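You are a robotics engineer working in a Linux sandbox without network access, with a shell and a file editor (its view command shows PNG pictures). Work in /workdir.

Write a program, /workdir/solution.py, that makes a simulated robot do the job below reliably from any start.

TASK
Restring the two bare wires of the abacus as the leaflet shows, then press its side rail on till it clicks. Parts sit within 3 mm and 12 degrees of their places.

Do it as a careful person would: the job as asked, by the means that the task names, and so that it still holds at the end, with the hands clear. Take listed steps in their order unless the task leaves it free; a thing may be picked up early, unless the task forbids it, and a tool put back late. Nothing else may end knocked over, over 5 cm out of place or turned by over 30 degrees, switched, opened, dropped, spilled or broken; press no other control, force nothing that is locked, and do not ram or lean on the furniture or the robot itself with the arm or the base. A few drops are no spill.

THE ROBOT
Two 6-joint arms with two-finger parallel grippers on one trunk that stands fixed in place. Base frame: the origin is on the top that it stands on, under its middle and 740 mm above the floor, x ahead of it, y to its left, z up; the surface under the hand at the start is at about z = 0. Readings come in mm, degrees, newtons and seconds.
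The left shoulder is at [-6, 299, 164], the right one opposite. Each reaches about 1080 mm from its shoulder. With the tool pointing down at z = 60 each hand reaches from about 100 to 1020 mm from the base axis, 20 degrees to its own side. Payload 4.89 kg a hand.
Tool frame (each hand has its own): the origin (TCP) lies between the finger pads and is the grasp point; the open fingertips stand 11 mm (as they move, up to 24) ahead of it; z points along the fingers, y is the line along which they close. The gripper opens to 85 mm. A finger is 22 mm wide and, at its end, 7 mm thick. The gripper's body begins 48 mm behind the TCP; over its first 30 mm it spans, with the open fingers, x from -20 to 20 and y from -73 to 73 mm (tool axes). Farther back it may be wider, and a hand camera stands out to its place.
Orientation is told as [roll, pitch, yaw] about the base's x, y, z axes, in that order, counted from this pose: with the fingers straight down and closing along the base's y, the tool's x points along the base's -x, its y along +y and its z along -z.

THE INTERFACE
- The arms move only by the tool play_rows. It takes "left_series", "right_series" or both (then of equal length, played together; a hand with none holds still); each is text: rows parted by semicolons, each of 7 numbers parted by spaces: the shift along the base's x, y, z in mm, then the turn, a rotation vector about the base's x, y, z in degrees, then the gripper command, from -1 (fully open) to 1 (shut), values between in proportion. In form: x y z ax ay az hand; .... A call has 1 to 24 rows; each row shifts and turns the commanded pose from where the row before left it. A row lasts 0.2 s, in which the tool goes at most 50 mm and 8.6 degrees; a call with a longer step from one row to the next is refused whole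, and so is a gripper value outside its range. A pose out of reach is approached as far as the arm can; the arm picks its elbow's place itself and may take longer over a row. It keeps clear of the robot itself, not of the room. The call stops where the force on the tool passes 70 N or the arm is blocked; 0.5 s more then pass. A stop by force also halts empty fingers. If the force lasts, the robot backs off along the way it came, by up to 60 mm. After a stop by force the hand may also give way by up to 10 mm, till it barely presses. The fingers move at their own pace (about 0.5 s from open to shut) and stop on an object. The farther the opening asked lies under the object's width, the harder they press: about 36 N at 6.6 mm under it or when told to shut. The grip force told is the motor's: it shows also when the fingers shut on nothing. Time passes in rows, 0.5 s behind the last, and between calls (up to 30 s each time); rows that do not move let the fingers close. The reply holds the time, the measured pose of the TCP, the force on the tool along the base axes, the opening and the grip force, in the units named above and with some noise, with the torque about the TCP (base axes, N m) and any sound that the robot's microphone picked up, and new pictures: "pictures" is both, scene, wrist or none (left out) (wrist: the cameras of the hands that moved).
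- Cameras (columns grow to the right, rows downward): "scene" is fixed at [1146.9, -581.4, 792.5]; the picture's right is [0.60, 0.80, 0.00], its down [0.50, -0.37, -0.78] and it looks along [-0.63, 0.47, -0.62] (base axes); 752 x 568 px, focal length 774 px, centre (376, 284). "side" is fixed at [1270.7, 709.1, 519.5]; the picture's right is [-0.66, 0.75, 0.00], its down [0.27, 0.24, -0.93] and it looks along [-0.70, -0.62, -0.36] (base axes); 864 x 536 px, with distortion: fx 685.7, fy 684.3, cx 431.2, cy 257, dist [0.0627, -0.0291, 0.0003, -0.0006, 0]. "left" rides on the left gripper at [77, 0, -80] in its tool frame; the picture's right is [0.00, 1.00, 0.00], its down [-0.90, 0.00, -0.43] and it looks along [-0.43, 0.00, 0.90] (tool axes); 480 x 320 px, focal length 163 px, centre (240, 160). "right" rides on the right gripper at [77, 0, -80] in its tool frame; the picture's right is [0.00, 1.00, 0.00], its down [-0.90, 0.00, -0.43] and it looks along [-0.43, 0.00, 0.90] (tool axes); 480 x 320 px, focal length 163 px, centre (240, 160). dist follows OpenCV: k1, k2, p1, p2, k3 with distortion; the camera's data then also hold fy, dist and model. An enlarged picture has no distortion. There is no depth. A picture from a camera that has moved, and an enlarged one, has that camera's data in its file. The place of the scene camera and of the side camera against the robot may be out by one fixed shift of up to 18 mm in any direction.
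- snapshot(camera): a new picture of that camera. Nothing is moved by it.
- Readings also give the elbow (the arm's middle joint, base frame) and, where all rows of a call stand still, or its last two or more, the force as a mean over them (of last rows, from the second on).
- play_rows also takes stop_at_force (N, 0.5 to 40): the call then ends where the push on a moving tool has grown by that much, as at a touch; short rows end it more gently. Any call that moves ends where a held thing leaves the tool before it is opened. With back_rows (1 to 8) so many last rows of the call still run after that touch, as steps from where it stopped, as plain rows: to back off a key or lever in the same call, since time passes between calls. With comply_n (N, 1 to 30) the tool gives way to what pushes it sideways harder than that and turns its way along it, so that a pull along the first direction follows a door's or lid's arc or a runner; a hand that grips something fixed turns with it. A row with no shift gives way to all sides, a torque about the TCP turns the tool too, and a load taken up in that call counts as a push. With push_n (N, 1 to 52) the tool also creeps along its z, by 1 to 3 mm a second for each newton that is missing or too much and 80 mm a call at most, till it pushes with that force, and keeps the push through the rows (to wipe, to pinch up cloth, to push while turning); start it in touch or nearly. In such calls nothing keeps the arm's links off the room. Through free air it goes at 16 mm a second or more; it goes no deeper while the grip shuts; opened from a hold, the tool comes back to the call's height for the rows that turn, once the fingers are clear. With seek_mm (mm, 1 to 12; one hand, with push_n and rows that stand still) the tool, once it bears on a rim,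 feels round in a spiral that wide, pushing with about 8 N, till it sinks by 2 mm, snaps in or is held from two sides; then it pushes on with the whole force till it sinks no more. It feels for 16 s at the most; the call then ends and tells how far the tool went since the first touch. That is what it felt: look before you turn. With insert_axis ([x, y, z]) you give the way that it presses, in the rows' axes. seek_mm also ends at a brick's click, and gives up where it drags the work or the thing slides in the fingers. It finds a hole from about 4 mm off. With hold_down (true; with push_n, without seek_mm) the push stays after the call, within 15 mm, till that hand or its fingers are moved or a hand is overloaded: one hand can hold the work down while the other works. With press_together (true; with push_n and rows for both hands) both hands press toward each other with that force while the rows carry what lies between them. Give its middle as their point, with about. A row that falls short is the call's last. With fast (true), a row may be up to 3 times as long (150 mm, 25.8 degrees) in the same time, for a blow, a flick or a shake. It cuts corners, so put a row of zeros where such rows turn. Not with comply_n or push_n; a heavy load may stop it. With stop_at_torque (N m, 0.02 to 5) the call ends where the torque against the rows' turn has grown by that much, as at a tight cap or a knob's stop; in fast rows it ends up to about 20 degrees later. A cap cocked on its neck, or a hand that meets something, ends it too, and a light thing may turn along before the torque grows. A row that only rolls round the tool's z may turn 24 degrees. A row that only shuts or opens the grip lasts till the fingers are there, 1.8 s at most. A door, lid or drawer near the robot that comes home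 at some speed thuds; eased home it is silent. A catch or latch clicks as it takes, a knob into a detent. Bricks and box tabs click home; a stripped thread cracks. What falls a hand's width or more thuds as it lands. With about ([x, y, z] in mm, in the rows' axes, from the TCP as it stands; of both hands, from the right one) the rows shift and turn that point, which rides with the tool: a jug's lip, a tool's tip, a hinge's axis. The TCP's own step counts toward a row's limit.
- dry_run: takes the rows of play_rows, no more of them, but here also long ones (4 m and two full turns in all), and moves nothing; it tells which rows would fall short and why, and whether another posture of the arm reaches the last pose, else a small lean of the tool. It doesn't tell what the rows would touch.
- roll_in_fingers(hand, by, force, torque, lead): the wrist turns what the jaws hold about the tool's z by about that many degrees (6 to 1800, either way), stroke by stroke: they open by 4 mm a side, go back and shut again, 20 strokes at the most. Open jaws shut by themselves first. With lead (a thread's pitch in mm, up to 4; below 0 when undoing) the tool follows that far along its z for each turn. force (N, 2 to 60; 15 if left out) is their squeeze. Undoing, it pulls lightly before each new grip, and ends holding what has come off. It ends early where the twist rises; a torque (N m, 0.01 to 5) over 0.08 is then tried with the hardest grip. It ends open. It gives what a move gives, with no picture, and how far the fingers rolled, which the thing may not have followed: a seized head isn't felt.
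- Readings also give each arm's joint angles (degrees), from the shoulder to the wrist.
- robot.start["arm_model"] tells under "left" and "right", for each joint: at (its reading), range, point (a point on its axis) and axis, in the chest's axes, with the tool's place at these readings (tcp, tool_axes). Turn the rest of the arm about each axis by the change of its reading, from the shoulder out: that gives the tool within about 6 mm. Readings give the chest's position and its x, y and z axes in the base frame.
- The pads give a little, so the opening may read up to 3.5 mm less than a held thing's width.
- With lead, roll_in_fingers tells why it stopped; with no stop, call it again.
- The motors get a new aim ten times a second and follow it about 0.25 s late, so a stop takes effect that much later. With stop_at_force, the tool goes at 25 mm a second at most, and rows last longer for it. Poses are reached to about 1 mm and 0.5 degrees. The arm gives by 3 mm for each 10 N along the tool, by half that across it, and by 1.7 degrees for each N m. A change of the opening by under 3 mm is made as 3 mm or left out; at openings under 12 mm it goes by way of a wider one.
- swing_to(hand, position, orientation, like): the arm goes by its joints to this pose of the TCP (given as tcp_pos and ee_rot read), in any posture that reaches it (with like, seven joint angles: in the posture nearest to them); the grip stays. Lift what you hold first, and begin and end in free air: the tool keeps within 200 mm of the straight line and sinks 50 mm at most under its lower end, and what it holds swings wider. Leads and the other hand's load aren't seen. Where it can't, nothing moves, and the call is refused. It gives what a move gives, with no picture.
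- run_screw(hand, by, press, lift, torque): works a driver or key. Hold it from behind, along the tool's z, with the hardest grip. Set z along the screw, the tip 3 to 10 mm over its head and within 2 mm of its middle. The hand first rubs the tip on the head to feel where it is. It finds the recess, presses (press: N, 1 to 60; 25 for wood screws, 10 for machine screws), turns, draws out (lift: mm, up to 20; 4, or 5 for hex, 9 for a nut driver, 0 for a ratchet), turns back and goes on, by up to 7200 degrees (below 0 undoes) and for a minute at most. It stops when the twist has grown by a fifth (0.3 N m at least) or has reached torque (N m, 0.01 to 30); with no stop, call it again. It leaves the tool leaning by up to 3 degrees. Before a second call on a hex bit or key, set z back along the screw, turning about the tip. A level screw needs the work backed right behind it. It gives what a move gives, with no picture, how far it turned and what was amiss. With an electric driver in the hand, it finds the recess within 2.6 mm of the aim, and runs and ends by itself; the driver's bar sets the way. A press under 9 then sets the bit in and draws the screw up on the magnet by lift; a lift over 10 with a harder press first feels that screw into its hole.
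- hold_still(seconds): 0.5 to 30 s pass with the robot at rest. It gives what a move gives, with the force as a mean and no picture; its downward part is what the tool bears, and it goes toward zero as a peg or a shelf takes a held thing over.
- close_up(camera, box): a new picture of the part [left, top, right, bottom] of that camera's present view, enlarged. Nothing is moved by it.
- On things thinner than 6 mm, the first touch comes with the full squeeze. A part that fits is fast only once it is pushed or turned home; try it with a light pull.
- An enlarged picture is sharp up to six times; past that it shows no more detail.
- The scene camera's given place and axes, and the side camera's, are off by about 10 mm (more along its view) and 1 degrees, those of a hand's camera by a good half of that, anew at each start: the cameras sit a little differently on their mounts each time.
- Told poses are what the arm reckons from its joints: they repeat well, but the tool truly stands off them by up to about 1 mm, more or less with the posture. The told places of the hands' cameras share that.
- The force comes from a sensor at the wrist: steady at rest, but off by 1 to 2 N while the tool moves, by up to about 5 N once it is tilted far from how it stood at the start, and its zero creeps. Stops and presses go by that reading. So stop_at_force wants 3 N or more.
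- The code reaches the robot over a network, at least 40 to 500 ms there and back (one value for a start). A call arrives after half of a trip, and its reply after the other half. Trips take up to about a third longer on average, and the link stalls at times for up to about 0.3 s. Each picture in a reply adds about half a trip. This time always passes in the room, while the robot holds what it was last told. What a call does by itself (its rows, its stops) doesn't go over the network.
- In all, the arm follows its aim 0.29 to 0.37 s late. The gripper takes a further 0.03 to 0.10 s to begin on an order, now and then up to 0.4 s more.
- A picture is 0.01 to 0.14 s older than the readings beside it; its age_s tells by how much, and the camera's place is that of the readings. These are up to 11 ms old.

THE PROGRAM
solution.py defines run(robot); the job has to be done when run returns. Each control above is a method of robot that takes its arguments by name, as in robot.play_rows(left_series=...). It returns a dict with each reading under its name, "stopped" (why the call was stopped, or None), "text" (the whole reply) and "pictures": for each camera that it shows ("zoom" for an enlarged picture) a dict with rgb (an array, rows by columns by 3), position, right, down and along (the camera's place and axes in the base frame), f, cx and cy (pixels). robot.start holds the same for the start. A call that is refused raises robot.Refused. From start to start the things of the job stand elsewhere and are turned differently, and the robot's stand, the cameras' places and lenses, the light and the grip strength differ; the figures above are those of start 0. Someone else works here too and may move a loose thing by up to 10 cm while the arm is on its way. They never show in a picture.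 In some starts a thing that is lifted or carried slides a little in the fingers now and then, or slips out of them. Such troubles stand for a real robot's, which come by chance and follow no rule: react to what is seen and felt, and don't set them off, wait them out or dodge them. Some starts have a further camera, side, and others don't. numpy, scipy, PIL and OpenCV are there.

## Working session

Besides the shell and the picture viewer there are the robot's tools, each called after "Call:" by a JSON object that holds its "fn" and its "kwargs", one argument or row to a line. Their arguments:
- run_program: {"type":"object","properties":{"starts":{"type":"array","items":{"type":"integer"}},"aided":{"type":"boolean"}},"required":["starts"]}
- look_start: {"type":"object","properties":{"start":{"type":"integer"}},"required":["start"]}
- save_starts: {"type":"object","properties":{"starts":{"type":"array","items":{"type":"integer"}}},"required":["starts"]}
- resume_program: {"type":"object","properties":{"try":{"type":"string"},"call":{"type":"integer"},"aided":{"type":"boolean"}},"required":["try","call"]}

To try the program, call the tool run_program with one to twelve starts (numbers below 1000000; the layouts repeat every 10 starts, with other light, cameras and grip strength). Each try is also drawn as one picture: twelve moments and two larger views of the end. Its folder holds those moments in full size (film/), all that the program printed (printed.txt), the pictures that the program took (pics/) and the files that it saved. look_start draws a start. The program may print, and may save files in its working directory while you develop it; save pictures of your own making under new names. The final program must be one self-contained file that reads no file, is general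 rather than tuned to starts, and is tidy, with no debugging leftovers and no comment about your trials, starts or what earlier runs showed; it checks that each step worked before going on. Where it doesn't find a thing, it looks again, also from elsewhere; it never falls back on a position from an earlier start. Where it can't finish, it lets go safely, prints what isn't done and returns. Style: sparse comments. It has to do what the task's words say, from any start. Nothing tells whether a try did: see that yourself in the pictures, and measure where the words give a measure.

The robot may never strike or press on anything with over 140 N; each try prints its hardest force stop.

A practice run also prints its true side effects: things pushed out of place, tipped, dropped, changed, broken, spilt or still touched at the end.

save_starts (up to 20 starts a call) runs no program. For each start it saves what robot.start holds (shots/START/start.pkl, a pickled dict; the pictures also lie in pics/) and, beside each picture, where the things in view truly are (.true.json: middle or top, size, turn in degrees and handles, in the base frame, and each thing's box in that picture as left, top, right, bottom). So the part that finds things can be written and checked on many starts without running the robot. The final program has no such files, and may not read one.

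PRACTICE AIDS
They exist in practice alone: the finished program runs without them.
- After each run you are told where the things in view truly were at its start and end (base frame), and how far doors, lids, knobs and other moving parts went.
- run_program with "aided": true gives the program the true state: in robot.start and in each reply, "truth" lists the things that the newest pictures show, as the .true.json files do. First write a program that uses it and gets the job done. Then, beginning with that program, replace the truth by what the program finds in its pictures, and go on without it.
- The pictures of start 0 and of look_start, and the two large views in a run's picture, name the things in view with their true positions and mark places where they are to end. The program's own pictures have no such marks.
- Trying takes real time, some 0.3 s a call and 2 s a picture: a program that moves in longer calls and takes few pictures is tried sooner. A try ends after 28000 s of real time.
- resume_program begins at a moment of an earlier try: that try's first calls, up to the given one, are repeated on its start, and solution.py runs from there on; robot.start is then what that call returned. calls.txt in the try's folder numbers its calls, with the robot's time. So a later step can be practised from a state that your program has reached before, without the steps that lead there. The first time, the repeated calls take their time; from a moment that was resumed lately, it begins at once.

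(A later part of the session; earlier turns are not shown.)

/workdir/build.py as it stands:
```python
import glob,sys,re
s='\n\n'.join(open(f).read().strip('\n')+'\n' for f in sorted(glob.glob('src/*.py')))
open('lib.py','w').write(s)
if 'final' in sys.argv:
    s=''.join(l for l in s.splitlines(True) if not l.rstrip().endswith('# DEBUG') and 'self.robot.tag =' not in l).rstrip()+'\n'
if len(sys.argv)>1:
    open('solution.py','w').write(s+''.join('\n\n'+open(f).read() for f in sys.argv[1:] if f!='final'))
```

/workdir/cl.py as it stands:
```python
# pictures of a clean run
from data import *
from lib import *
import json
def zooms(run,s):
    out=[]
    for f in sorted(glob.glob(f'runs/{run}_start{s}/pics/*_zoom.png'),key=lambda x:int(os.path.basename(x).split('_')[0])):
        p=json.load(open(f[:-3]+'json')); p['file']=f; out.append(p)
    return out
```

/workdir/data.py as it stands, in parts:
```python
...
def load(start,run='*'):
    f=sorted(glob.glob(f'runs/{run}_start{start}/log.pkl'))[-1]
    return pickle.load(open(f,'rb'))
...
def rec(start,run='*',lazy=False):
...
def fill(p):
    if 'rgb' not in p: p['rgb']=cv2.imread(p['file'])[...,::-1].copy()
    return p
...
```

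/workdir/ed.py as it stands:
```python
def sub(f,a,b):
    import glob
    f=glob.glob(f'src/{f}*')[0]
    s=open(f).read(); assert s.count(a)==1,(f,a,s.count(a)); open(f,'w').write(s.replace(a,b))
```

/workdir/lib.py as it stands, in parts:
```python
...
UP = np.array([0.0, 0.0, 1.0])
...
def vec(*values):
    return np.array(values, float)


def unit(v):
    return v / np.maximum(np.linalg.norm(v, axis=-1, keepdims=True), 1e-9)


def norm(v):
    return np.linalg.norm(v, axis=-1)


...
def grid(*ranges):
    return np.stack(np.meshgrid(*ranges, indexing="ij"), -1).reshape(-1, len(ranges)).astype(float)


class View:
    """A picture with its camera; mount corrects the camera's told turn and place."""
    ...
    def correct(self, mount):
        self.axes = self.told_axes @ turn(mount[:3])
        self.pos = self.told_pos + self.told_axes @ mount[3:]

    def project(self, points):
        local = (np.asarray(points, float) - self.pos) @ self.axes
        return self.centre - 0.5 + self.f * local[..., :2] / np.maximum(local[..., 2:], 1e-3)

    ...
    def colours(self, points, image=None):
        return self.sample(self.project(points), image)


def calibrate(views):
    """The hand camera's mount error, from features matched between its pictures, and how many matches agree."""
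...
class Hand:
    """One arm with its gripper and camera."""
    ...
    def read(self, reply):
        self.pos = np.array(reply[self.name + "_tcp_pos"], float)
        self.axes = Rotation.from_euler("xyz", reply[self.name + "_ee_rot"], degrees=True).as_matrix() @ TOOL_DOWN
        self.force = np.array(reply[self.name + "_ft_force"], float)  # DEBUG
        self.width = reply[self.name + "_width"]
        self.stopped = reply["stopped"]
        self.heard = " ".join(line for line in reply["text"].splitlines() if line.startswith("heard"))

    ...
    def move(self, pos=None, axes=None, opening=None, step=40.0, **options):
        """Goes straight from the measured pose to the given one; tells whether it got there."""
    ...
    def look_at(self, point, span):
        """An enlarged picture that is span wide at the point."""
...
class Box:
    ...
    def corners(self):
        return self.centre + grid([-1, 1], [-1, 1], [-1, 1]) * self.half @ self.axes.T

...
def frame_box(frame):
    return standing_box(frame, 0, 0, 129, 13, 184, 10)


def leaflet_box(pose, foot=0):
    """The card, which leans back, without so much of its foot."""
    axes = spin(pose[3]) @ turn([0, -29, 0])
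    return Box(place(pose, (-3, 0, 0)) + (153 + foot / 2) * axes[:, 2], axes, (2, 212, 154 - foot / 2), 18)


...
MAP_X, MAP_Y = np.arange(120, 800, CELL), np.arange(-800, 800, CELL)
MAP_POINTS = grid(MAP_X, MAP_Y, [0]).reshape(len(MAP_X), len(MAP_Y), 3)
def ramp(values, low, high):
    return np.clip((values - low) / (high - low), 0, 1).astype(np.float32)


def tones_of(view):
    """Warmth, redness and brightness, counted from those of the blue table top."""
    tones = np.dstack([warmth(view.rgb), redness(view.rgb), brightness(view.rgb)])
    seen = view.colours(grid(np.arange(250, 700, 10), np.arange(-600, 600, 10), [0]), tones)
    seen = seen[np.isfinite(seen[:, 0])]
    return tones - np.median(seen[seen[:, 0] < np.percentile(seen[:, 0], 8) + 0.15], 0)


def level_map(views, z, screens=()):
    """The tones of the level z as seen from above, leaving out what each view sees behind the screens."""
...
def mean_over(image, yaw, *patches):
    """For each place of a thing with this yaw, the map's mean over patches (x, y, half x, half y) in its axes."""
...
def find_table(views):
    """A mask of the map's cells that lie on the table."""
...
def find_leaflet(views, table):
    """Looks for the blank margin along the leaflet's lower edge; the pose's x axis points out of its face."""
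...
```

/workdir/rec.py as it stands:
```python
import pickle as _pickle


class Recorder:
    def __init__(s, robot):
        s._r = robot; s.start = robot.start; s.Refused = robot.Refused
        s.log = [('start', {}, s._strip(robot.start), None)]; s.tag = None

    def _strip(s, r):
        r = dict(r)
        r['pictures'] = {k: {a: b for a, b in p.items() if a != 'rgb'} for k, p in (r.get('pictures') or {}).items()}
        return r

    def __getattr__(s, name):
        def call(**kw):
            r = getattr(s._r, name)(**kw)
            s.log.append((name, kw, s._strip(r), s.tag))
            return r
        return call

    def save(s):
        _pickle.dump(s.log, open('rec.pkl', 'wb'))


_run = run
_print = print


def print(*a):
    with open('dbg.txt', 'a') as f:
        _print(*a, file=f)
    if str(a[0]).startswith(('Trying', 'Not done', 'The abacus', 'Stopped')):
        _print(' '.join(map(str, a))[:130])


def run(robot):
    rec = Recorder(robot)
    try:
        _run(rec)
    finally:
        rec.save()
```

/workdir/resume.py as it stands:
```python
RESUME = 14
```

View /workdir/v/b.png

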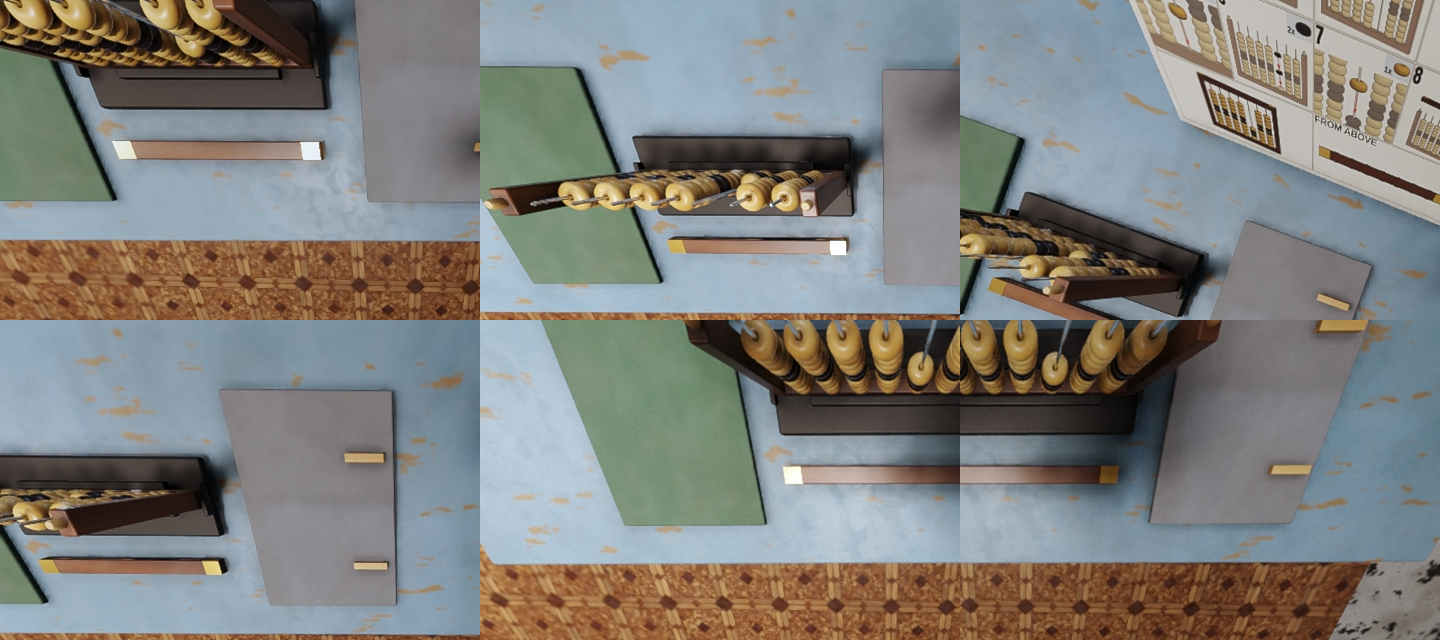

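```bash
cd /workdir && for f in runs/018*/dbg.txt runs/022*/dbg.txt runs/023*/dbg.txt runs/024*/dbg.txt; do echo -n "${f:5:12} "; grep "^survey" $f | sed -E 's/^survey \[[^]]*\] [0-9.]+ \[[^]]*\] ([0-9.]+).*/\1/' | tr '\n' ' '; echo -n "| "; sed -n '/STEP lay/,$p' $f | grep "  grip" | sed -E 's/  grip \[[^]]*\] ([0-9.]+).*/\1/' | tr '\n' ' '; echo; done; cat > probe_lift.py <<'E'
def run(robot):
    for name in ("left", "right"):
        hand = Hand(robot, name)
        print(name, hand.pos, hand.width, robot.start[name + "_grip_force"], robot.start[name + "_ee_rot"])
        if hand.width < 40:
            hand.opening = 13
            hand.look_at(hand.pos + 18 * hand.axes[:, 2], 70)
            hand.look_at(hand.pos + hand.axes @ vec(90, 0, 12), 110)
            for k in range(4):
                hand.move(hand.pos + 5 * UP)
                print(hand.width)
E
python3 build.py probe_lift.py
```

```text
018_start71/ 0.92 0.92 0.91 0.92 0.92 0.92 0.92 | 22.0 
018_start72/ 0.7 0.76 0.83 | 22.0 
018_start74/ 0.88 0.88 0.89 0.88 0.89 | 22.1 
018_start75/ 0.88 | 22.0 
018_start76/ 0.86 0.82 | 22.0 22.0 
018_start77/ 0.8 0.85 0.88 0.8 | 22.0 
018_start78/ 0.96 0.96 | 22.1 
018_start79/ 0.84 | 22.1 
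018_start83/ 0.97 0.97 0.97 0.97 | 22.8 
022_start90/ 0.84 | 21.9 
022_start91/ 0.9 0.9 0.9 | 22.1 
022_start92/ 0.82 0.84 | 22.0 
022_start93/ 0.98 0.98 0.98 0.82 | 22.8 22.1 
022_start94/ 0.89 0.89 0.89 0.21 | 22.1 
022_start95/ 0.86 | 22.0 
022_start96/ 0.82 | 22.0 
022_start97/ 0.86 | 22.1 
022_start98/ 0.95 | 22.0 
022_start99/ 0.84 0.85 0.85 | 21.9 
023_start100 0.85 0.83 | 22.1 
023_start101 0.9 0.9 | 21.9 
023_start102 0.81 | 22.1 
023_start103 0.98 0.85 | 22.0 22.0 
023_start104 0.88 0.78 | 22.6 21.8 
023_start105 0.89 | 22.0 
023_start106 0.82 0.82 0.89 0.87 0.88 0.89 0.87 | 22.1 
023_start107 0.78 0.81 | 22.1 
023_start108 0.95 0.95 | 22.0 
023_start109 0.84 0.85 | 22.1 
024_start110 0.83 0.28 0.28 0.28 0.28 0.28 | 22.1 
024_start111 0.89 0.92 | 22.1 22.1 15.3 22.1 
024_start112 0.81 0.81 | 22.1 22.1 14.7 22.1 
024_start114 0.89 0.55 | 22.0 22.0 
024_start116 0.82 0.81 | 22.0 22.4 15.7 22.0 
024_start117 0.82 0.56 0.48 0.63 0.56 0.49 | 22.0 
```

Call:
{"fn": "resume_program", "kwargs": {
  "try": "033_start123",
  "call": 422
}}

```text
start 123: the program ran to its end; ended at 646 s after 6 calls; force stops 0; side effects: abacus rail is still touched; picture: runs/034_start123/film.png
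truly, at the start (base frame, mm): light abacus bead middle [493.0, -336.0, 16.0], turned 90.0 degrees; light abacus bead middle [559.0, -338.0, 16.0], turned 90.0 degrees; light abacus bead middle [485.0, 172.0, 16.0], turned -99.0 degrees; light abacus bead middle [440.0, -541.0, 6.0], turned 65.0 degrees; dark abacus bead middle [494.0, -452.0, 16.0], turned 90.0 degrees; dark abacus bead middle [599.0, 56.0, 16.0], turned -89.0 degrees; light abacus bead middle [557.0, -394.0, 16.0], turned 90.0 degrees; light abacus bead middle [619.0, -199.0, 6.0], turned -51.0 degrees; light abacus bead middle [486.0, 85.0, 16.0], turned 90.0 degrees; light abacus bead middle [494.0, -394.0, 16.0], turned 90.0 degrees; light abacus bead middle [624.0, -395.0, 16.0], turned 90.0 degrees; dark abacus bead middle [610.0, 102.0, 16.0], turned 132.0 degrees; dark abacus bead middle [556.0, -453.0, 16.0], turned 90.0 degrees; light abacus bead middle [677.0, 154.0, 11.0], turned -84.0 degrees; abacus side rail middle [544.0, 303.0, 12.0], turned 163.0 degrees; open abacus frame middle [505.0, -120.0, 100.0], turned 90.0 degrees
truly, at the end (base frame, mm): light abacus bead middle [504.0, -120.0, 48.0], turned 89.0 degrees; light abacus bead middle [505.0, -120.0, 60.0], turned 88.0 degrees; light abacus bead middle [505.0, -89.0, 36.0], turned -104.0 degrees; light abacus bead middle [504.0, -120.0, 107.0], turned 73.0 degrees; dark abacus bead middle [504.0, -120.0, 84.0], turned 92.0 degrees; dark abacus bead middle [506.0, -89.0, 48.0], turned -85.0 degrees; light abacus bead middle [505.0, -120.0, 72.0], turned 88.0 degrees; light abacus bead middle [505.0, -121.0, 143.0], turned -92.0 degrees; light abacus bead middle [505.0, -120.0, 131.0], turned 113.0 degrees; light abacus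 bead middle [505.0, -120.0, 36.0], turned 90.0 degrees; light abacus bead middle [505.0, -120.0, 119.0], turned 88.0 degrees; dark abacus bead middle [505.0, -89.0, 60.0], turned 127.0 degrees; dark abacus bead middle [505.0, -120.0, 95.0], turned 116.0 degrees; light abacus bead middle [505.0, -89.0, 72.0], turned -104.0 degrees; abacus side rail middle [409.0, -113.0, 250.0], turned 90.0 degrees; open abacus frame middle [505.0, -120.0, 100.0], turned 90.0 degrees
left [330.  239.6 580. ] 85.2 0.1 [0.3, -0.1, 0.2]
right [ 407.8 -136.9  250.5] 22.5 29.3 [-2.6, -0.2, 90.1]
22.5
22.5
22.5
22.5
```

```bash
cd /workdir && cat > mk_sv.py <<'E'
from cl import *
import sys,re
def surveys_clean(run,s):
    Z=zooms(run,s); out=[]; cur=[]
    for p in Z:
        if p['f']<300 and p['f']>260: cur.append(p)
        else: cur=[]
        if len(cur)==20: out.append(cur); cur=[]
    return out
def surveys_rec(run,s):
    L=rec(s,run,True); Z=[e[2]['pictures']['zoom'] for e in L if e[3]=='survey' and e[0]=='close_up']
    n=16 if run=='018' else 20
    return [Z[k:k+n] for k in range(0,len(Z)-n+1,n)]
INIT={0:(525,419),1:(506,493),2:(525,219),3:(544,303),4:(631,291),5:(427,379),6:(576,319),7:(523,234),8:(583,547),9:(509,318)}
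FY={0:80,1:80,5:80,8:130}
jobs=[('033',s,0,INIT[s%10]) for s in range(120,130)]+[('033',123,1,(409,-113)),('033',123,2,(600,-128)),('033',123,3,(600,-128)),('033',123,4,(600,-128)),
 ('018',72,0,INIT[2]),('022',94,3,None),('023',104,1,0),('023',107,0,INIT[7]),('023',106,2,0),('022',93,3,0),
 ('024',110,1,(336,276)),('024',111,1,0),('024',112,1,0),('024',114,1,0),('024',116,1,0),('024',117,1,(464,-116)),('024',117,2,(464,-116)),('029',117,3,(434,-118)),('025',117,5,None)]
for run,s,k,truth in jobs[int(sys.argv[1])::2]:
    f=f'v/sv_{run}_{s}_{k}.pkl'
    if os.path.exists(f): continue
    S=(surveys_clean if run=='033' else surveys_rec)(run,s)[k]; V=[]; n=len(S)//2
    for part in (S[:n],S[n:]):
        own=[View(fill(p)) for p in part]; m=calibrate(own)[0]
        for v in own: v.correct(m); v.rgb=v.rgb.astype(np.uint8)
        V+=own
    if truth==0:
        l=[l for l in open(f'runs/{run}_start{s}/dbg.txt') if l.startswith('survey')][k]
        truth=tuple(float(x) for x in re.findall(r'\[(.*?)\]',l)[1].split()[:2])
    pickle.dump((V,vec(505,FY.get(s%10,-120),0,90),truth),open(f,'wb')); print(f,truth,flush=True)
E
python3 build.py; (OMP_NUM_THREADS=1 python3 mk_sv.py 0 > v/o0.txt 2>&1 &  OMP_NUM_THREADS=1 python3 mk_sv.py 1 > v/o1.txt 2>&1; wait); cat v/o0.txt v/o1.txt | tr '\n' ';' | cut -c1-1800
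```

```text
v/sv_033_120_0.pkl (525, 419);v/sv_033_122_0.pkl (525, 219);v/sv_033_124_0.pkl (631, 291);v/sv_033_126_0.pkl (576, 319);v/sv_033_128_0.pkl (583, 547);v/sv_033_123_1.pkl (409, -113);v/sv_033_123_3.pkl (600, -128);v/sv_018_72_0.pkl (525, 219);v/sv_023_104_1.pkl (408.0, -82.0);v/sv_023_106_2.pkl (556.0, 326.0);v/sv_024_110_1.pkl (336, 276);v/sv_024_112_1.pkl (408.0, -106.0);v/sv_024_116_1.pkl (550.0, 130.0);v/sv_024_117_2.pkl (464, -116);v/sv_025_117_5.pkl None;v/sv_033_121_0.pkl (506, 493);v/sv_033_123_0.pkl (544, 303);v/sv_033_125_0.pkl (427, 379);v/sv_033_127_0.pkl (523, 234);v/sv_033_129_0.pkl (509, 318);v/sv_033_123_2.pkl (600, -128);v/sv_033_123_4.pkl (600, -128);v/sv_022_94_3.pkl None;v/sv_023_107_0.pkl (523, 234);v/sv_022_93_3.pkl (408.0, -112.0);v/sv_024_111_1.pkl (500.0, 428.0);v/sv_024_114_1.pkl (564.0, 22.0);v/sv_024_117_1.pkl (464, -116);v/sv_029_117_3.pkl (434, -118);
```

```bash
cd /workdir && cat > mk_maps.py <<'E'
from cl import *
import sys
def lm(views,z,screens,power):
    total = np.zeros(MAP_POINTS.shape[:2] + (4,), np.float32)
    for view in views:
        tones = np.dstack([tones_of(view), np.ones_like(view.rgb[..., 0])])
        for screen in screens:
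            hull = cv2.convexHull(np.clip(view.project(screen.corners()), -9999, 9999).astype(np.int32))
            cv2.fillConvexPoly(tones, hull, (0, 0, 0, 0))
        near = np.abs(MAP_Y - view.pos[1]) < 500
        points = MAP_POINTS[:, near] + z * UP
        total[:, near] += np.nan_to_num(view.colours(points, tones)) * unit(view.pos - points)[..., 2:] ** power
    return np.moveaxis(total[..., :3] / (total[..., 3:] + 1e-9), -1, 0)
for f in sorted(glob.glob('v/sv_*.pkl'))[int(sys.argv[1])::2]:
    V,frame,truth=pickle.load(open(f,'rb'))
    for v in V: v.rgb=v.rgb.astype(np.float32)
    table=find_table(V); leaflet,_=find_leaflet(V,table); screens=[frame_box(frame),leaflet_box(leaflet,25)]
    pickle.dump((table,{p:lm(V,20,screens,p) for p in (16,4)},truth),open(f.replace('sv_','mp_'),'wb'))
E
(OMP_NUM_THREADS=1 python3 mk_maps.py 0 &  OMP_NUM_THREADS=1 python3 mk_maps.py 1; wait)
cat > t_glare.py <<'E'
from cl import *
import sys
from multiprocessing import Pool
cv2.setNumThreads(1)
CUES={'old':lambda M:ramp(M[16][0],.4,.85),
      'p4':lambda M:ramp(M[4][0],.4,.85),
      'w+r':lambda M:ramp(M[16][0]+M[16][1],.6,1.2),
      'red':lambda M:ramp(M[16][1],.2,.45),
      'w+b':lambda M:ramp(M[16][0]+.3*np.clip(M[16][2],-1,1),.35,.7),
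      'low':lambda M:ramp(M[16][0],.3,.65),}
def one(f):
    table,M,truth=pickle.load(open(f,'rb')); out=f[5:-4].ljust(11)
    near=norm(MAP_POINTS[...,:2]-(truth or (0,0)))
    for name,cue in CUES.items():
        brown = np.where(ndimage.binary_erosion(table, iterations=7), cue(M), np.float32(0.2)); length=128
        def score(yaw):
            beside = np.maximum(*(mean_over(brown, yaw, (0, side, length, 4)) for side in (-20, 20)))
            beyond = mean_over(brown, yaw, (length + 8, 0, 6, 9), (-length - 8, 0, 6, 9))
            return mean_over(brown, yaw, (0, 0, length, 10)) - beside - beyond / 10
        S=np.max([score(y) for y in np.arange(-90,90,3)],0)
        out+=' %s %.2f/%.2f e%2d |'%(name,S[near<15].max() if truth else 0,S[near>210].max(),min(99,near.ravel()[S.argmax()]))
    return out
with Pool(2) as P:
    for l in P.imap(one,sorted(glob.glob('v/mp_*.pkl'))): print(l)
E
OMP_NUM_THREADS=1 python3 t_glare.py
```

```text
018_72_0    old 0.70/0.29 e 3 | p4 0.83/0.29 e 4 | w+r 0.82/0.29 e 3 | red 0.73/0.29 e 3 | w+b 0.78/0.31 e 4 | low 0.80/0.39 e 5 |
022_93_3    old 0.82/0.23 e 0 | p4 0.86/0.23 e 0 | w+r 0.95/0.25 e 0 | red 0.88/0.24 e 0 | w+b 0.88/0.23 e 0 | low 0.97/0.31 e 0 |
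022_94_3    old 0.00/0.24 e99 | p4 0.00/0.24 e99 | w+r 0.00/0.26 e99 | red 0.00/0.34 e99 | w+b 0.00/0.30 e99 | low 0.00/0.43 e99 |
023_104_1   old 0.79/0.28 e 0 | p4 0.85/0.28 e 2 | w+r 0.94/0.29 e 0 | red 0.86/0.28 e 0 | w+b 0.86/0.26 e 2 | low 0.97/0.29 e 2 |
023_106_2   old 0.89/0.27 e 0 | p4 0.88/0.27 e 0 | w+r 0.92/0.28 e 0 | red 0.89/0.29 e 0 | w+b 0.83/0.27 e 0 | low 0.89/0.40 e 0 |
023_107_0   old 0.76/0.22 e 1 | p4 0.87/0.22 e 1 | w+r 0.82/0.23 e 1 | red 0.80/0.21 e 1 | w+b 0.79/0.21 e 1 | low 0.83/0.29 e 1 |
024_110_1   old 0.55/0.28 e 0 | p4 0.54/0.29 e 0 | w+r 0.57/0.26 e 0 | red 0.56/0.28 e 0 | w+b 0.50/0.34 e12 | low 0.63/0.42 e 0 |
024_111_1   old 0.91/0.32 e 0 | p4 0.90/0.32 e 0 | w+r 0.89/0.29 e 0 | red 0.81/0.31 e 0 | w+b 0.93/0.35 e 2 | low 0.81/0.38 e 0 |
024_112_1   old 0.82/0.27 e 2 | p4 0.86/0.27 e 2 | w+r 0.96/0.28 e 2 | red 0.97/0.28 e 2 | w+b 0.88/0.31 e 0 | low 0.98/0.33 e 2 |
024_114_1   old 0.54/0.25 e 2 | p4 0.57/0.25 e 8 | w+r 0.67/0.27 e 2 | red 0.63/0.27 e 8 | w+b 0.63/0.28 e 6 | low 0.77/0.32 e 8 |
024_116_1   old 0.80/0.24 e 0 | p4 0.84/0.23 e 2 | w+r 0.88/0.22 e 0 | red 0.83/0.23 e 2 | w+b 0.85/0.28 e 2 | low 0.87/0.34 e 2 |
024_117_1   old 0.55/0.24 e 2 | p4 0.63/0.25 e 2 | w+r 0.65/0.22 e 4 | red 0.58/0.22 e20 | w+b 0.70/0.27 e 0 | low 0.69/0.34 e 2 |
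024_117_2   old 0.48/0.24 e12 | p4 0.56/0.23 e 2 | w+r 0.58/0.22 e20 | red 0.55/0.22 e18 | w+b 0.63/0.27 e 2 | low 0.66/0.30 e12 |
025_117_5   old 0.00/0.24 e99 | p4 0.00/0.23 e99 | w+r 0.00/0.22 e99 | red 0.00/0.30 e99 | w+b 0.00/0.28 e99 | low 0.00/0.41 e99 |
029_117_3   old 0.62/0.23 e 0 | p4 0.65/0.23 e 0 | w+r 0.69/0.25 e 0 | red 0.69/0.25 e 0 | w+b 0.64/0.27 e 0 | low 0.72/0.32 e 0 |
033_120_0   old 0.88/0.18 e 3 | p4 0.74/0.18 e 5 | w+r 0.88/0.18 e 3 | red 0.86/0.18 e 3 | w+b 0.86/0.24 e 3 | low 0.79/0.29 e 4 |
033_121_0   old 0.90/0.21 e 5 | p4 0.89/0.21 e 6 | w+r 0.90/0.19 e 5 | red 0.88/0.18 e 3 | w+b 0.88/0.29 e 1 | low 0.87/0.33 e 5 |
033_122_0   old 0.79/0.24 e 3 | p4 0.78/0.24 e 5 | w+r 0.83/0.25 e 3 | red 0.71/0.31 e 3 | w+b 0.82/0.30 e 1 | low 0.69/0.44 e 3 |
033_123_0   old 0.98/0.19 e 2 | p4 0.98/0.19 e 4 | w+r 0.98/0.20 e 2 | red 0.98/0.20 e 2 | w+b 0.98/0.22 e 2 | low 0.97/0.29 e 4 |
033_123_1   old 0.67/0.20 e 1 | p4 0.68/0.20 e 1 | w+r 0.82/0.21 e 1 | red 0.77/0.19 e 1 | w+b 0.75/0.21 e 1 | low 0.94/0.26 e 1 |
033_123_2   old 0.12/0.22 e99 | p4 0.24/0.22 e 7 | w+r 0.21/0.23 e99 | red 0.28/0.22 e 7 | w+b 0.28/0.23 e 2 | low 0.41/0.26 e 5 |
033_123_3   old 0.29/0.18 e 2 | p4 0.32/0.18 e 4 | w+r 0.41/0.18 e 2 | red 0.46/0.18 e 2 | w+b 0.32/0.18 e 2 | low 0.59/0.25 e 8 |
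033_123_4   old 0.20/0.20 e99 | p4 0.27/0.20 e 4 | w+r 0.29/0.21 e 2 | red 0.34/0.20 e 2 | w+b 0.30/0.21 e 2 | low 0.48/0.24 e 6 |
033_124_0   old 0.89/0.20 e 4 | p4 0.89/0.20 e 1 | w+r 0.89/0.24 e 4 | red 0.87/0.33 e 3 | w+b 0.88/0.25 e 4 | low 0.87/0.44 e 8 |
033_125_0   old 0.88/0.18 e 4 | p4 0.91/0.18 e 4 | w+r 0.88/0.19 e 4 | red 0.80/0.20 e 5 | w+b 0.87/0.24 e 3 | low 0.84/0.28 e 4 |
033_126_0   old 0.80/0.28 e 1 | p4 0.81/0.28 e 1 | w+r 0.80/0.29 e 1 | red 0.82/0.29 e 3 | w+b 0.79/0.27 e 3 | low 0.77/0.34 e 1 |
033_127_0   old 0.83/0.26 e 1 | p4 0.86/0.26 e 1 | w+r 0.85/0.24 e 1 | red 0.73/0.31 e 3 | w+b 0.87/0.30 e 1 | low 0.78/0.41 e 1 |
033_128_0   old 0.95/0.26 e 7 | p4 0.89/0.26 e11 | w+r 0.95/0.25 e 7 | red 0.95/0.27 e 7 | w+b 0.94/0.27 e 7 | low 0.94/0.42 e 7 |
033_129_0   old 0.83/0.27 e 2 | p4 0.83/0.27 e 1 | w+r 0.83/0.27 e 2 | red 0.79/0.30 e 1 | w+b 0.83/0.29 e 1 | low 0.80/0.36 e 1 |
```

```bash
cd /workdir && python3 - <<'E'
s=open('t_glare.py').read()
a=s.index("CUES="); b=s.index("def one")
s=s[:a]+'''CUES={'low':lambda M:ramp(M[16][0],.3,.65),
      'a':lambda M:ramp(M[16][0]+M[16][1],.45,.95),
      'b':lambda M:ramp(M[16][0]+M[16][1],.55,.85),
      'c':lambda M:np.minimum(ramp(M[16][0],.3,.6),ramp(M[16][1],.17,.33)),
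      'd':lambda M:ramp(M[16][0]+M[16][1]+.2*np.clip(M[16][2],-1,0),.5,.85),}
'''+s[b:]
s=s.replace("min(99,near.ravel()[S.argmax()]))","min(99,near.ravel()[S.argmax()]))+(str(MAP_POINTS.reshape(-1,3)[np.where(near>210,S,0).argmax(),:2].astype(int)) if name in ('low','d') else '')")
open('t_glare.py','w').write(s)
E
OMP_NUM_THREADS=1 python3 t_glare.py; python3 - <<'E'
from cl import *
for k in (2,3,4):
    t,M,_=pickle.load(open(f'v/mp_033_123_{k}.pkl','rb')); m=M[16]
    for name,(x,ys) in dict(rail=(600,(-240,-200,-160,-120,-80,-40)),stand=(545,(-120,)),grey=(600,(100,)),green=(500,(-400,))).items():
        print(name,[m[:,int((x-120)/2),int((y+800)/2)].round(2).tolist().__repr__()[:0]+' '.join('%.2f'%v for v in m[:,int((x-120)/2),int((y+800)/2)]) for y in ys],end=' ')
    print()
E
```

```text
018_72_0    low 0.80/0.39 e 5 |[ 474 -118] a 0.74/0.50 e 5 | b 0.82/0.54 e 5 | c 0.80/0.46 e 3 | d 0.86/0.32 e 4 |[ 604 -332]
022_93_3    low 0.97/0.31 e 0 |[278  54] a 0.97/0.35 e 0 | b 0.98/0.28 e 0 | c 0.96/0.32 e 0 | d 0.97/0.32 e 0 |[278  54]
022_94_3    low 0.00/0.43 e99 |[ 472 -118] a 0.00/0.55 e99 | b 0.00/0.62 e99 | c 0.00/0.50 e99 | d 0.00/0.47 e99 |[296  50]
023_104_1   low 0.97/0.29 e 2 |[ 576 -716] a 0.97/0.29 e 0 | b 0.98/0.29 e 0 | c 0.95/0.29 e 0 | d 0.98/0.29 e 0 |[ 578 -716]
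023_106_2   low 0.89/0.40 e 0 |[ 472 -120] a 0.86/0.52 e 0 | b 0.91/0.55 e 0 | c 0.88/0.46 e 0 | d 0.92/0.29 e 0 |[ 572 -716]
023_107_0   low 0.83/0.29 e 1 |[ 474 -120] a 0.78/0.38 e 3 | b 0.85/0.32 e 1 | c 0.82/0.34 e 1 | d 0.87/0.26 e 3 |[ 582 -718]
024_110_1   low 0.63/0.42 e 0 |[472  80] a 0.64/0.52 e 0 | b 0.67/0.58 e 0 | c 0.63/0.49 e 0 | d 0.60/0.35 e10 |[ 572 -202]
024_111_1   low 0.81/0.38 e 0 |[472  80] a 0.73/0.52 e 0 | b 0.79/0.55 e 0 | c 0.80/0.45 e 0 | d 0.88/0.35 e 2 |[ 538 -192]
024_112_1   low 0.98/0.33 e 2 |[ 590 -332] a 0.99/0.32 e 2 | b 0.99/0.33 e 2 | c 0.99/0.30 e 2 | d 0.99/0.32 e 2 |[ 602 -332]
024_114_1   low 0.77/0.32 e 8 |[ 472 -168] a 0.77/0.42 e 6 | b 0.81/0.46 e 2 | c 0.78/0.38 e 8 | d 0.89/0.29 e 8 |[ 512 -394]
024_116_1   low 0.87/0.34 e 2 |[ 472 -120] a 0.79/0.45 e 2 | b 0.91/0.44 e 2 | c 0.87/0.40 e 2 | d 0.97/0.30 e 2 |[ 518 -398]
024_117_1   low 0.69/0.34 e 2 |[318  82] a 0.68/0.37 e 4 | b 0.70/0.32 e 4 | c 0.70/0.35 e16 | d 0.87/0.35 e 2 |[318  84]
024_117_2   low 0.66/0.30 e12 |[ 574 -394] a 0.66/0.32 e14 | b 0.70/0.29 e14 | c 0.68/0.30 e16 | d 0.83/0.30 e12 |[312 124]
025_117_5   low 0.00/0.41 e99 |[ 472 -120] a 0.00/0.53 e99 | b 0.00/0.57 e99 | c 0.00/0.48 e99 | d 0.00/0.30 e99 |[308 112]
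029_117_3   low 0.72/0.32 e 0 |[322  78] a 0.72/0.36 e 0 | b 0.75/0.32 e 0 | c 0.72/0.34 e 0 | d 0.77/0.35 e 0 |[314 118]
033_120_0   low 0.79/0.29 e 4 |[ 568 -198] a 0.73/0.35 e 4 | b 0.79/0.34 e 4 | c 0.78/0.33 e 4 | d 0.83/0.25 e 3 |[ 566 -196]
033_121_0   low 0.87/0.33 e 5 |[ 542 -192] a 0.83/0.35 e 2 | b 0.86/0.31 e 2 | c 0.86/0.29 e 2 | d 0.87/0.30 e 5 |[ 542 -192]
033_122_0   low 0.69/0.44 e 3 |[ 472 -120] a 0.58/0.55 e 3 | b 0.69/0.64 e 3 | c 0.66/0.52 e 3 | d 0.77/0.30 e 1 |[ 596 -332]
033_123_0   low 0.97/0.29 e 4 |[274 -48] a 0.97/0.36 e 4 | b 0.97/0.32 e 4 | c 0.97/0.30 e 4 | d 0.97/0.28 e 2 |[272 -48]
033_123_1   low 0.94/0.26 e 1 |[278  52] a 0.96/0.29 e 1 | b 0.96/0.25 e 1 | c 0.89/0.27 e 1 | d 0.95/0.25 e 1 |[278  52]
033_123_2   low 0.41/0.26 e 5 |[ 570 -716] a 0.52/0.27 e 7 | b 0.55/0.29 e 7 | c 0.42/0.27 e 7 | d 0.56/0.28 e 2 |[ 572 -716]
033_123_3   low 0.59/0.25 e 8 |[278 -50] a 0.68/0.28 e 8 | b 0.70/0.23 e 2 | c 0.61/0.26 e 2 | d 0.70/0.23 e 2 |[276 -50]
033_123_4   low 0.48/0.24 e 6 |[278  48] a 0.60/0.27 e 6 | b 0.64/0.24 e 2 | c 0.50/0.24 e 2 | d 0.63/0.24 e 2 |[ 578 -716]
033_124_0   low 0.87/0.44 e 8 |[ 474 -120] a 0.84/0.56 e13 | b 0.87/0.64 e11 | c 0.86/0.52 e 8 | d 0.86/0.26 e 8 |[ 512 -394]
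033_125_0   low 0.84/0.28 e 4 |[ 520 -194] a 0.77/0.34 e 4 | b 0.85/0.28 e 4 | c 0.81/0.27 e 5 | d 0.88/0.25 e 4 |[ 510 -194]
033_126_0   low 0.77/0.34 e 1 |[ 472 -120] a 0.76/0.43 e 3 | b 0.77/0.43 e 1 | c 0.77/0.40 e 3 | d 0.77/0.29 e 1 |[ 580 -716]
033_127_0   low 0.78/0.41 e 1 |[ 474 -118] a 0.66/0.52 e 2 | b 0.76/0.59 e 1 | c 0.74/0.48 e 1 | d 0.85/0.44 e 3 |[322  78]
033_128_0   low 0.94/0.42 e 7 |[332 458] a 0.94/0.49 e 7 | b 0.94/0.50 e 7 | c 0.94/0.43 e 7 | d 0.95/0.34 e 7 |[330 458]
033_129_0   low 0.80/0.36 e 1 |[ 474 -120] a 0.78/0.48 e 1 | b 0.79/0.53 e 2 | c 0.79/0.42 e 1 | d 0.83/0.41 e 1 |[264  34]
rail ['0.30 0.13 0.36', '0.50 0.30 -0.06', '0.46 0.28 0.06', '0.41 0.26 0.10', '0.43 0.28 0.02', '0.49 0.31 -0.09'] stand ['0.38 0.24 -0.57'] grey ['0.24 0.17 0.01'] green ['0.20 -0.07 -0.32'] 
rail ['0.25 0.12 0.35', '0.49 0.29 -0.10', '0.43 0.27 0.06', '0.51 0.31 -0.11', '0.67 0.43 -0.46', '0.71 0.46 -0.69'] stand ['0.40 0.26 -0.85'] grey ['0.24 0.17 0.07'] green ['0.20 -0.06 -0.34'] 
rail ['0.26 0.12 0.36', '0.48 0.29 -0.08', '0.45 0.27 0.05', '0.43 0.27 0.05', '0.51 0.32 -0.13', '0.59 0.37 -0.29'] stand ['0.38 0.24 -0.66'] grey ['0.24 0.17 0.04'] green ['0.20 -0.07 -0.32'] 
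```

```bash
cd /workdir && python3 - <<'E'
from ed import sub
sub('40','''    warm = level_map(views, 20, screens)[0]
    brown = np.where(ndimage.binary_erosion(table, iterations=7), ramp(warm, 0.4, 0.85), np.float32(0.2))
''','''    """Looks for a brown strip, which glare may turn pale pink."""
    warm, red, bright = level_map(views, 20, screens)
    brown = ramp(warm + red + 0.2 * np.clip(bright, -1, 0), 0.5, 0.85)
    brown[~ndimage.binary_erosion(table, iterations=7)] = 0.2
''')
sub('50','''        for end, offset, depth, slack in itertools.product((-1, 1), (25, 40, 55, 70), (12, 10, 8, 6.5), (0, 0.3, 1)):
''','''        lies_flat = abs(roll) < 6 and abs(axes[2, 0]) < 0.015
        for end, offset, depth, slack in grid((-1, 1), (25, 40, 55, 70), (12, 10, 8, 6.5), (1,) if lies_flat else (0, 0.3, 1)):
''')
sub('50','''        lies_flat = abs(roll) < 6 and abs(axes[2, 0]) < 0.015
        for end, offset, depth, slack in grid((-1, 1), (25, 40, 55, 70), (12, 10, 8, 6.5), (1,) if lies_flat else (0, 0.3, 1)):
''','''        lies_flat = abs(roll) < 6 and abs(axes[2, 0]) < 0.015
        slacks = (1,) if lies_flat else (0, 0.3, 1)
        for end, offset, depth, slack in grid((-1, 1), (25, 40, 55, 70), (12, 10, 8, 6.5), slacks):
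''')
sub('60','elif self.scene.rail_score > 0.45:','elif self.scene.rail_score > 0.35:')
sub('60','if choice and not self.rail_on_frame:','if choice and self.scene.rail_score > 0.55 and not self.rail_on_frame:')
E
python3 build.py rec.py resume.py
```

```text
(no output)
```

Call:
{"fn": "resume_program", "kwargs": {
  "try": "033_start123",
  "call": 428
}}

```text
start 123: the program ran to its end; ended at 780 s after 81 calls; force stops 0; side effects: none; picture: runs/035_start123/film.png
truly, at the start (base frame, mm): light abacus bead middle [493.0, -336.0, 16.0], turned 90.0 degrees; light abacus bead middle [559.0, -338.0, 16.0], turned 90.0 degrees; light abacus bead middle [485.0, 172.0, 16.0], turned -99.0 degrees; light abacus bead middle [440.0, -541.0, 6.0], turned 65.0 degrees; dark abacus bead middle [494.0, -452.0, 16.0], turned 90.0 degrees; dark abacus bead middle [599.0, 56.0, 16.0], turned -89.0 degrees; light abacus bead middle [557.0, -394.0, 16.0], turned 90.0 degrees; light abacus bead middle [619.0, -199.0, 6.0], turned -51.0 degrees; light abacus bead middle [486.0, 85.0, 16.0], turned 90.0 degrees; light abacus bead middle [494.0, -394.0, 16.0], turned 90.0 degrees; light abacus bead middle [624.0, -395.0, 16.0], turned 90.0 degrees; dark abacus bead middle [610.0, 102.0, 16.0], turned 132.0 degrees; dark abacus bead middle [556.0, -453.0, 16.0], turned 90.0 degrees; light abacus bead middle [677.0, 154.0, 11.0], turned -84.0 degrees; abacus side rail middle [544.0, 303.0, 12.0], turned 163.0 degrees; open abacus frame middle [505.0, -120.0, 100.0], turned 90.0 degrees
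truly, at the end (base frame, mm): light abacus bead middle [504.0, -120.0, 48.0], turned 89.0 degrees; light abacus bead middle [505.0, -120.0, 60.0], turned 88.0 degrees; light abacus bead middle [505.0, -89.0, 36.0], turned -104.0 degrees; light abacus bead middle [504.0, -120.0, 107.0], turned 73.0 degrees; dark abacus bead middle [504.0, -120.0, 84.0], turned 92.0 degrees; dark abacus bead middle [506.0, -89.0, 48.0], turned -85.0 degrees; light abacus bead middle [505.0, -120.0, 72.0], turned 88.0 degrees; light abacus bead middle [505.0, -121.0, 143.0], turned -92.0 degrees; light abacus bead middle [505.0, -120.0, 131.0], turned 113.0 degrees; light abacus bead middle [505.0, -120.0, 36.0], turned 90.0 degrees; light abacus bead middle [505.0, -120.0, 119.0], turned 88.0 degrees; dark abacus bead middle [505.0, -89.0, 60.0], turned 127.0 degrees; dark abacus bead middle [505.0, -120.0, 95.0], turned 116.0 degrees; light abacus bead middle [505.0, -89.0, 72.0], turned -104.0 degrees; abacus side rail middle [505.0, -120.0, 182.0], turned 90.0 degrees
The abacus is strung and its rail is on.
```

```bash
cd /workdir; cut -c1-170 runs/035_start123/dbg.txt | sed "s/\[('.*//"
```

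```text
STEP lay
survey [ 506. -120.    0.   90.] 0.6 [ 600.  -126.     0.   -90.6] 0.72 
gauge right [ 0.04  0.09  0.06  0.1  -1.69  1.31] [ 5.0483e+02 -1.1997e+02 -1.0000e-02  9.0090e+01] [0.95 0.97 0.78 1.   0.97]
  rail [ 599.6 -127.6    9.1] [  0.4   0.1 -90.1] 0.87
  plan right 90 [ 0. -0.  0.] [-25.   -0.   19.5]
  close 1.0
  grip [0.6 0.3 0.1] 21.9 [ 0.9 -0.2  1. ]
  wires [-0.37  0.16  0.    0.02] [1.   0.47]
  held [ 0.03 -0.52 -0.06] [-0.01 -0.03  0.  ] 1.0 21.9
  settled [ 0.22 -0.21  0.45] [ 0.57  0.01 -0.01]
  lowered 2.4 [ 0.9 -0.2  1.7]  True
  rail [ 504.5 -119.   184.1] [-0.8 -0.1 90.4] 0.74
  rail on [2.3 2.5]
STEP pre
  touch [0.6 0.3 0.6] [ 0.4 -0.3  1.7] 
  push 12 [ 0.4  0.  -0.6] [ 0.4 -2.6 10. ] heard: snap
  rail [ 504.5 -119.4  182.5] [ 0.9  0.  90.4] 0.72
  rail on [1.  0.8]
The abacus is strung and its rail is on.
```

```bash
cd /workdir && python3 build.py rec.py && cp solution.py v/sol_036.py && rm -rf v/src_036 && cp -r src v/src_036; cat stats.py
```

```text
import sys,glob,re,numpy as np
np.set_printoptions(precision=2,suppress=True,linewidth=200)
def nums(l): return [float(x) for x in re.findall(r'-?\d+\.?\d*(?:e-?\d+)?',l)]
for d in sorted(sum([glob.glob(f'runs/{a.zfill(3)}*') for a in sys.argv[1:]],[])):
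    T=open(d+'/dbg.txt').read().splitlines(); S={}; rail=False; out=[]
    for l in T:
        if l.startswith('STEP lay'): rail=True
        w=l.split()[0] if l.split() else ''
        if w=='STEP': step=l[5:]; continue
        if w in('Trying','Stopped:','Not','lay'): out.append(f'   !{step}: {l[:150]}')
        elif rail and w in('rail','held','lowered','close','touch') or w=='push' and 'heard' in l: out.append('    '+re.sub(r'\s+',' ',l))
        elif not rail: S.setdefault(w,[]).append((nums(l),l))
    def col(k,f): return np.array([f(n) for n,_ in S.get(k,[])] or [np.nan])
    s=np.sort(col('sight',lambda n:n[-1]))[:3]
    print(d[5:],'sight',s,'held',col('held',lambda n:n[6]).min(),'dx',np.abs(col('held',lambda n:n[0])).max(),'count',np.sort(col('count',lambda n:n[0]))[:3],'wires',col('wires',lambda n:n[4]).min(),col('wires',lambda n:n[5]).min(),
      'set',col('settled',lambda n:np.hypot(*n[:2])).max().round(2),'insF',col('insert',lambda n:np.linalg.norm(n[3:6])).max().round(1),'fail',sum('False' in l for _,l in S.get('insert',[])),'gripF',col('grip',lambda n:np.linalg.norm(n[4:7])).max().round(1))
    print('\n'.join(out))
```

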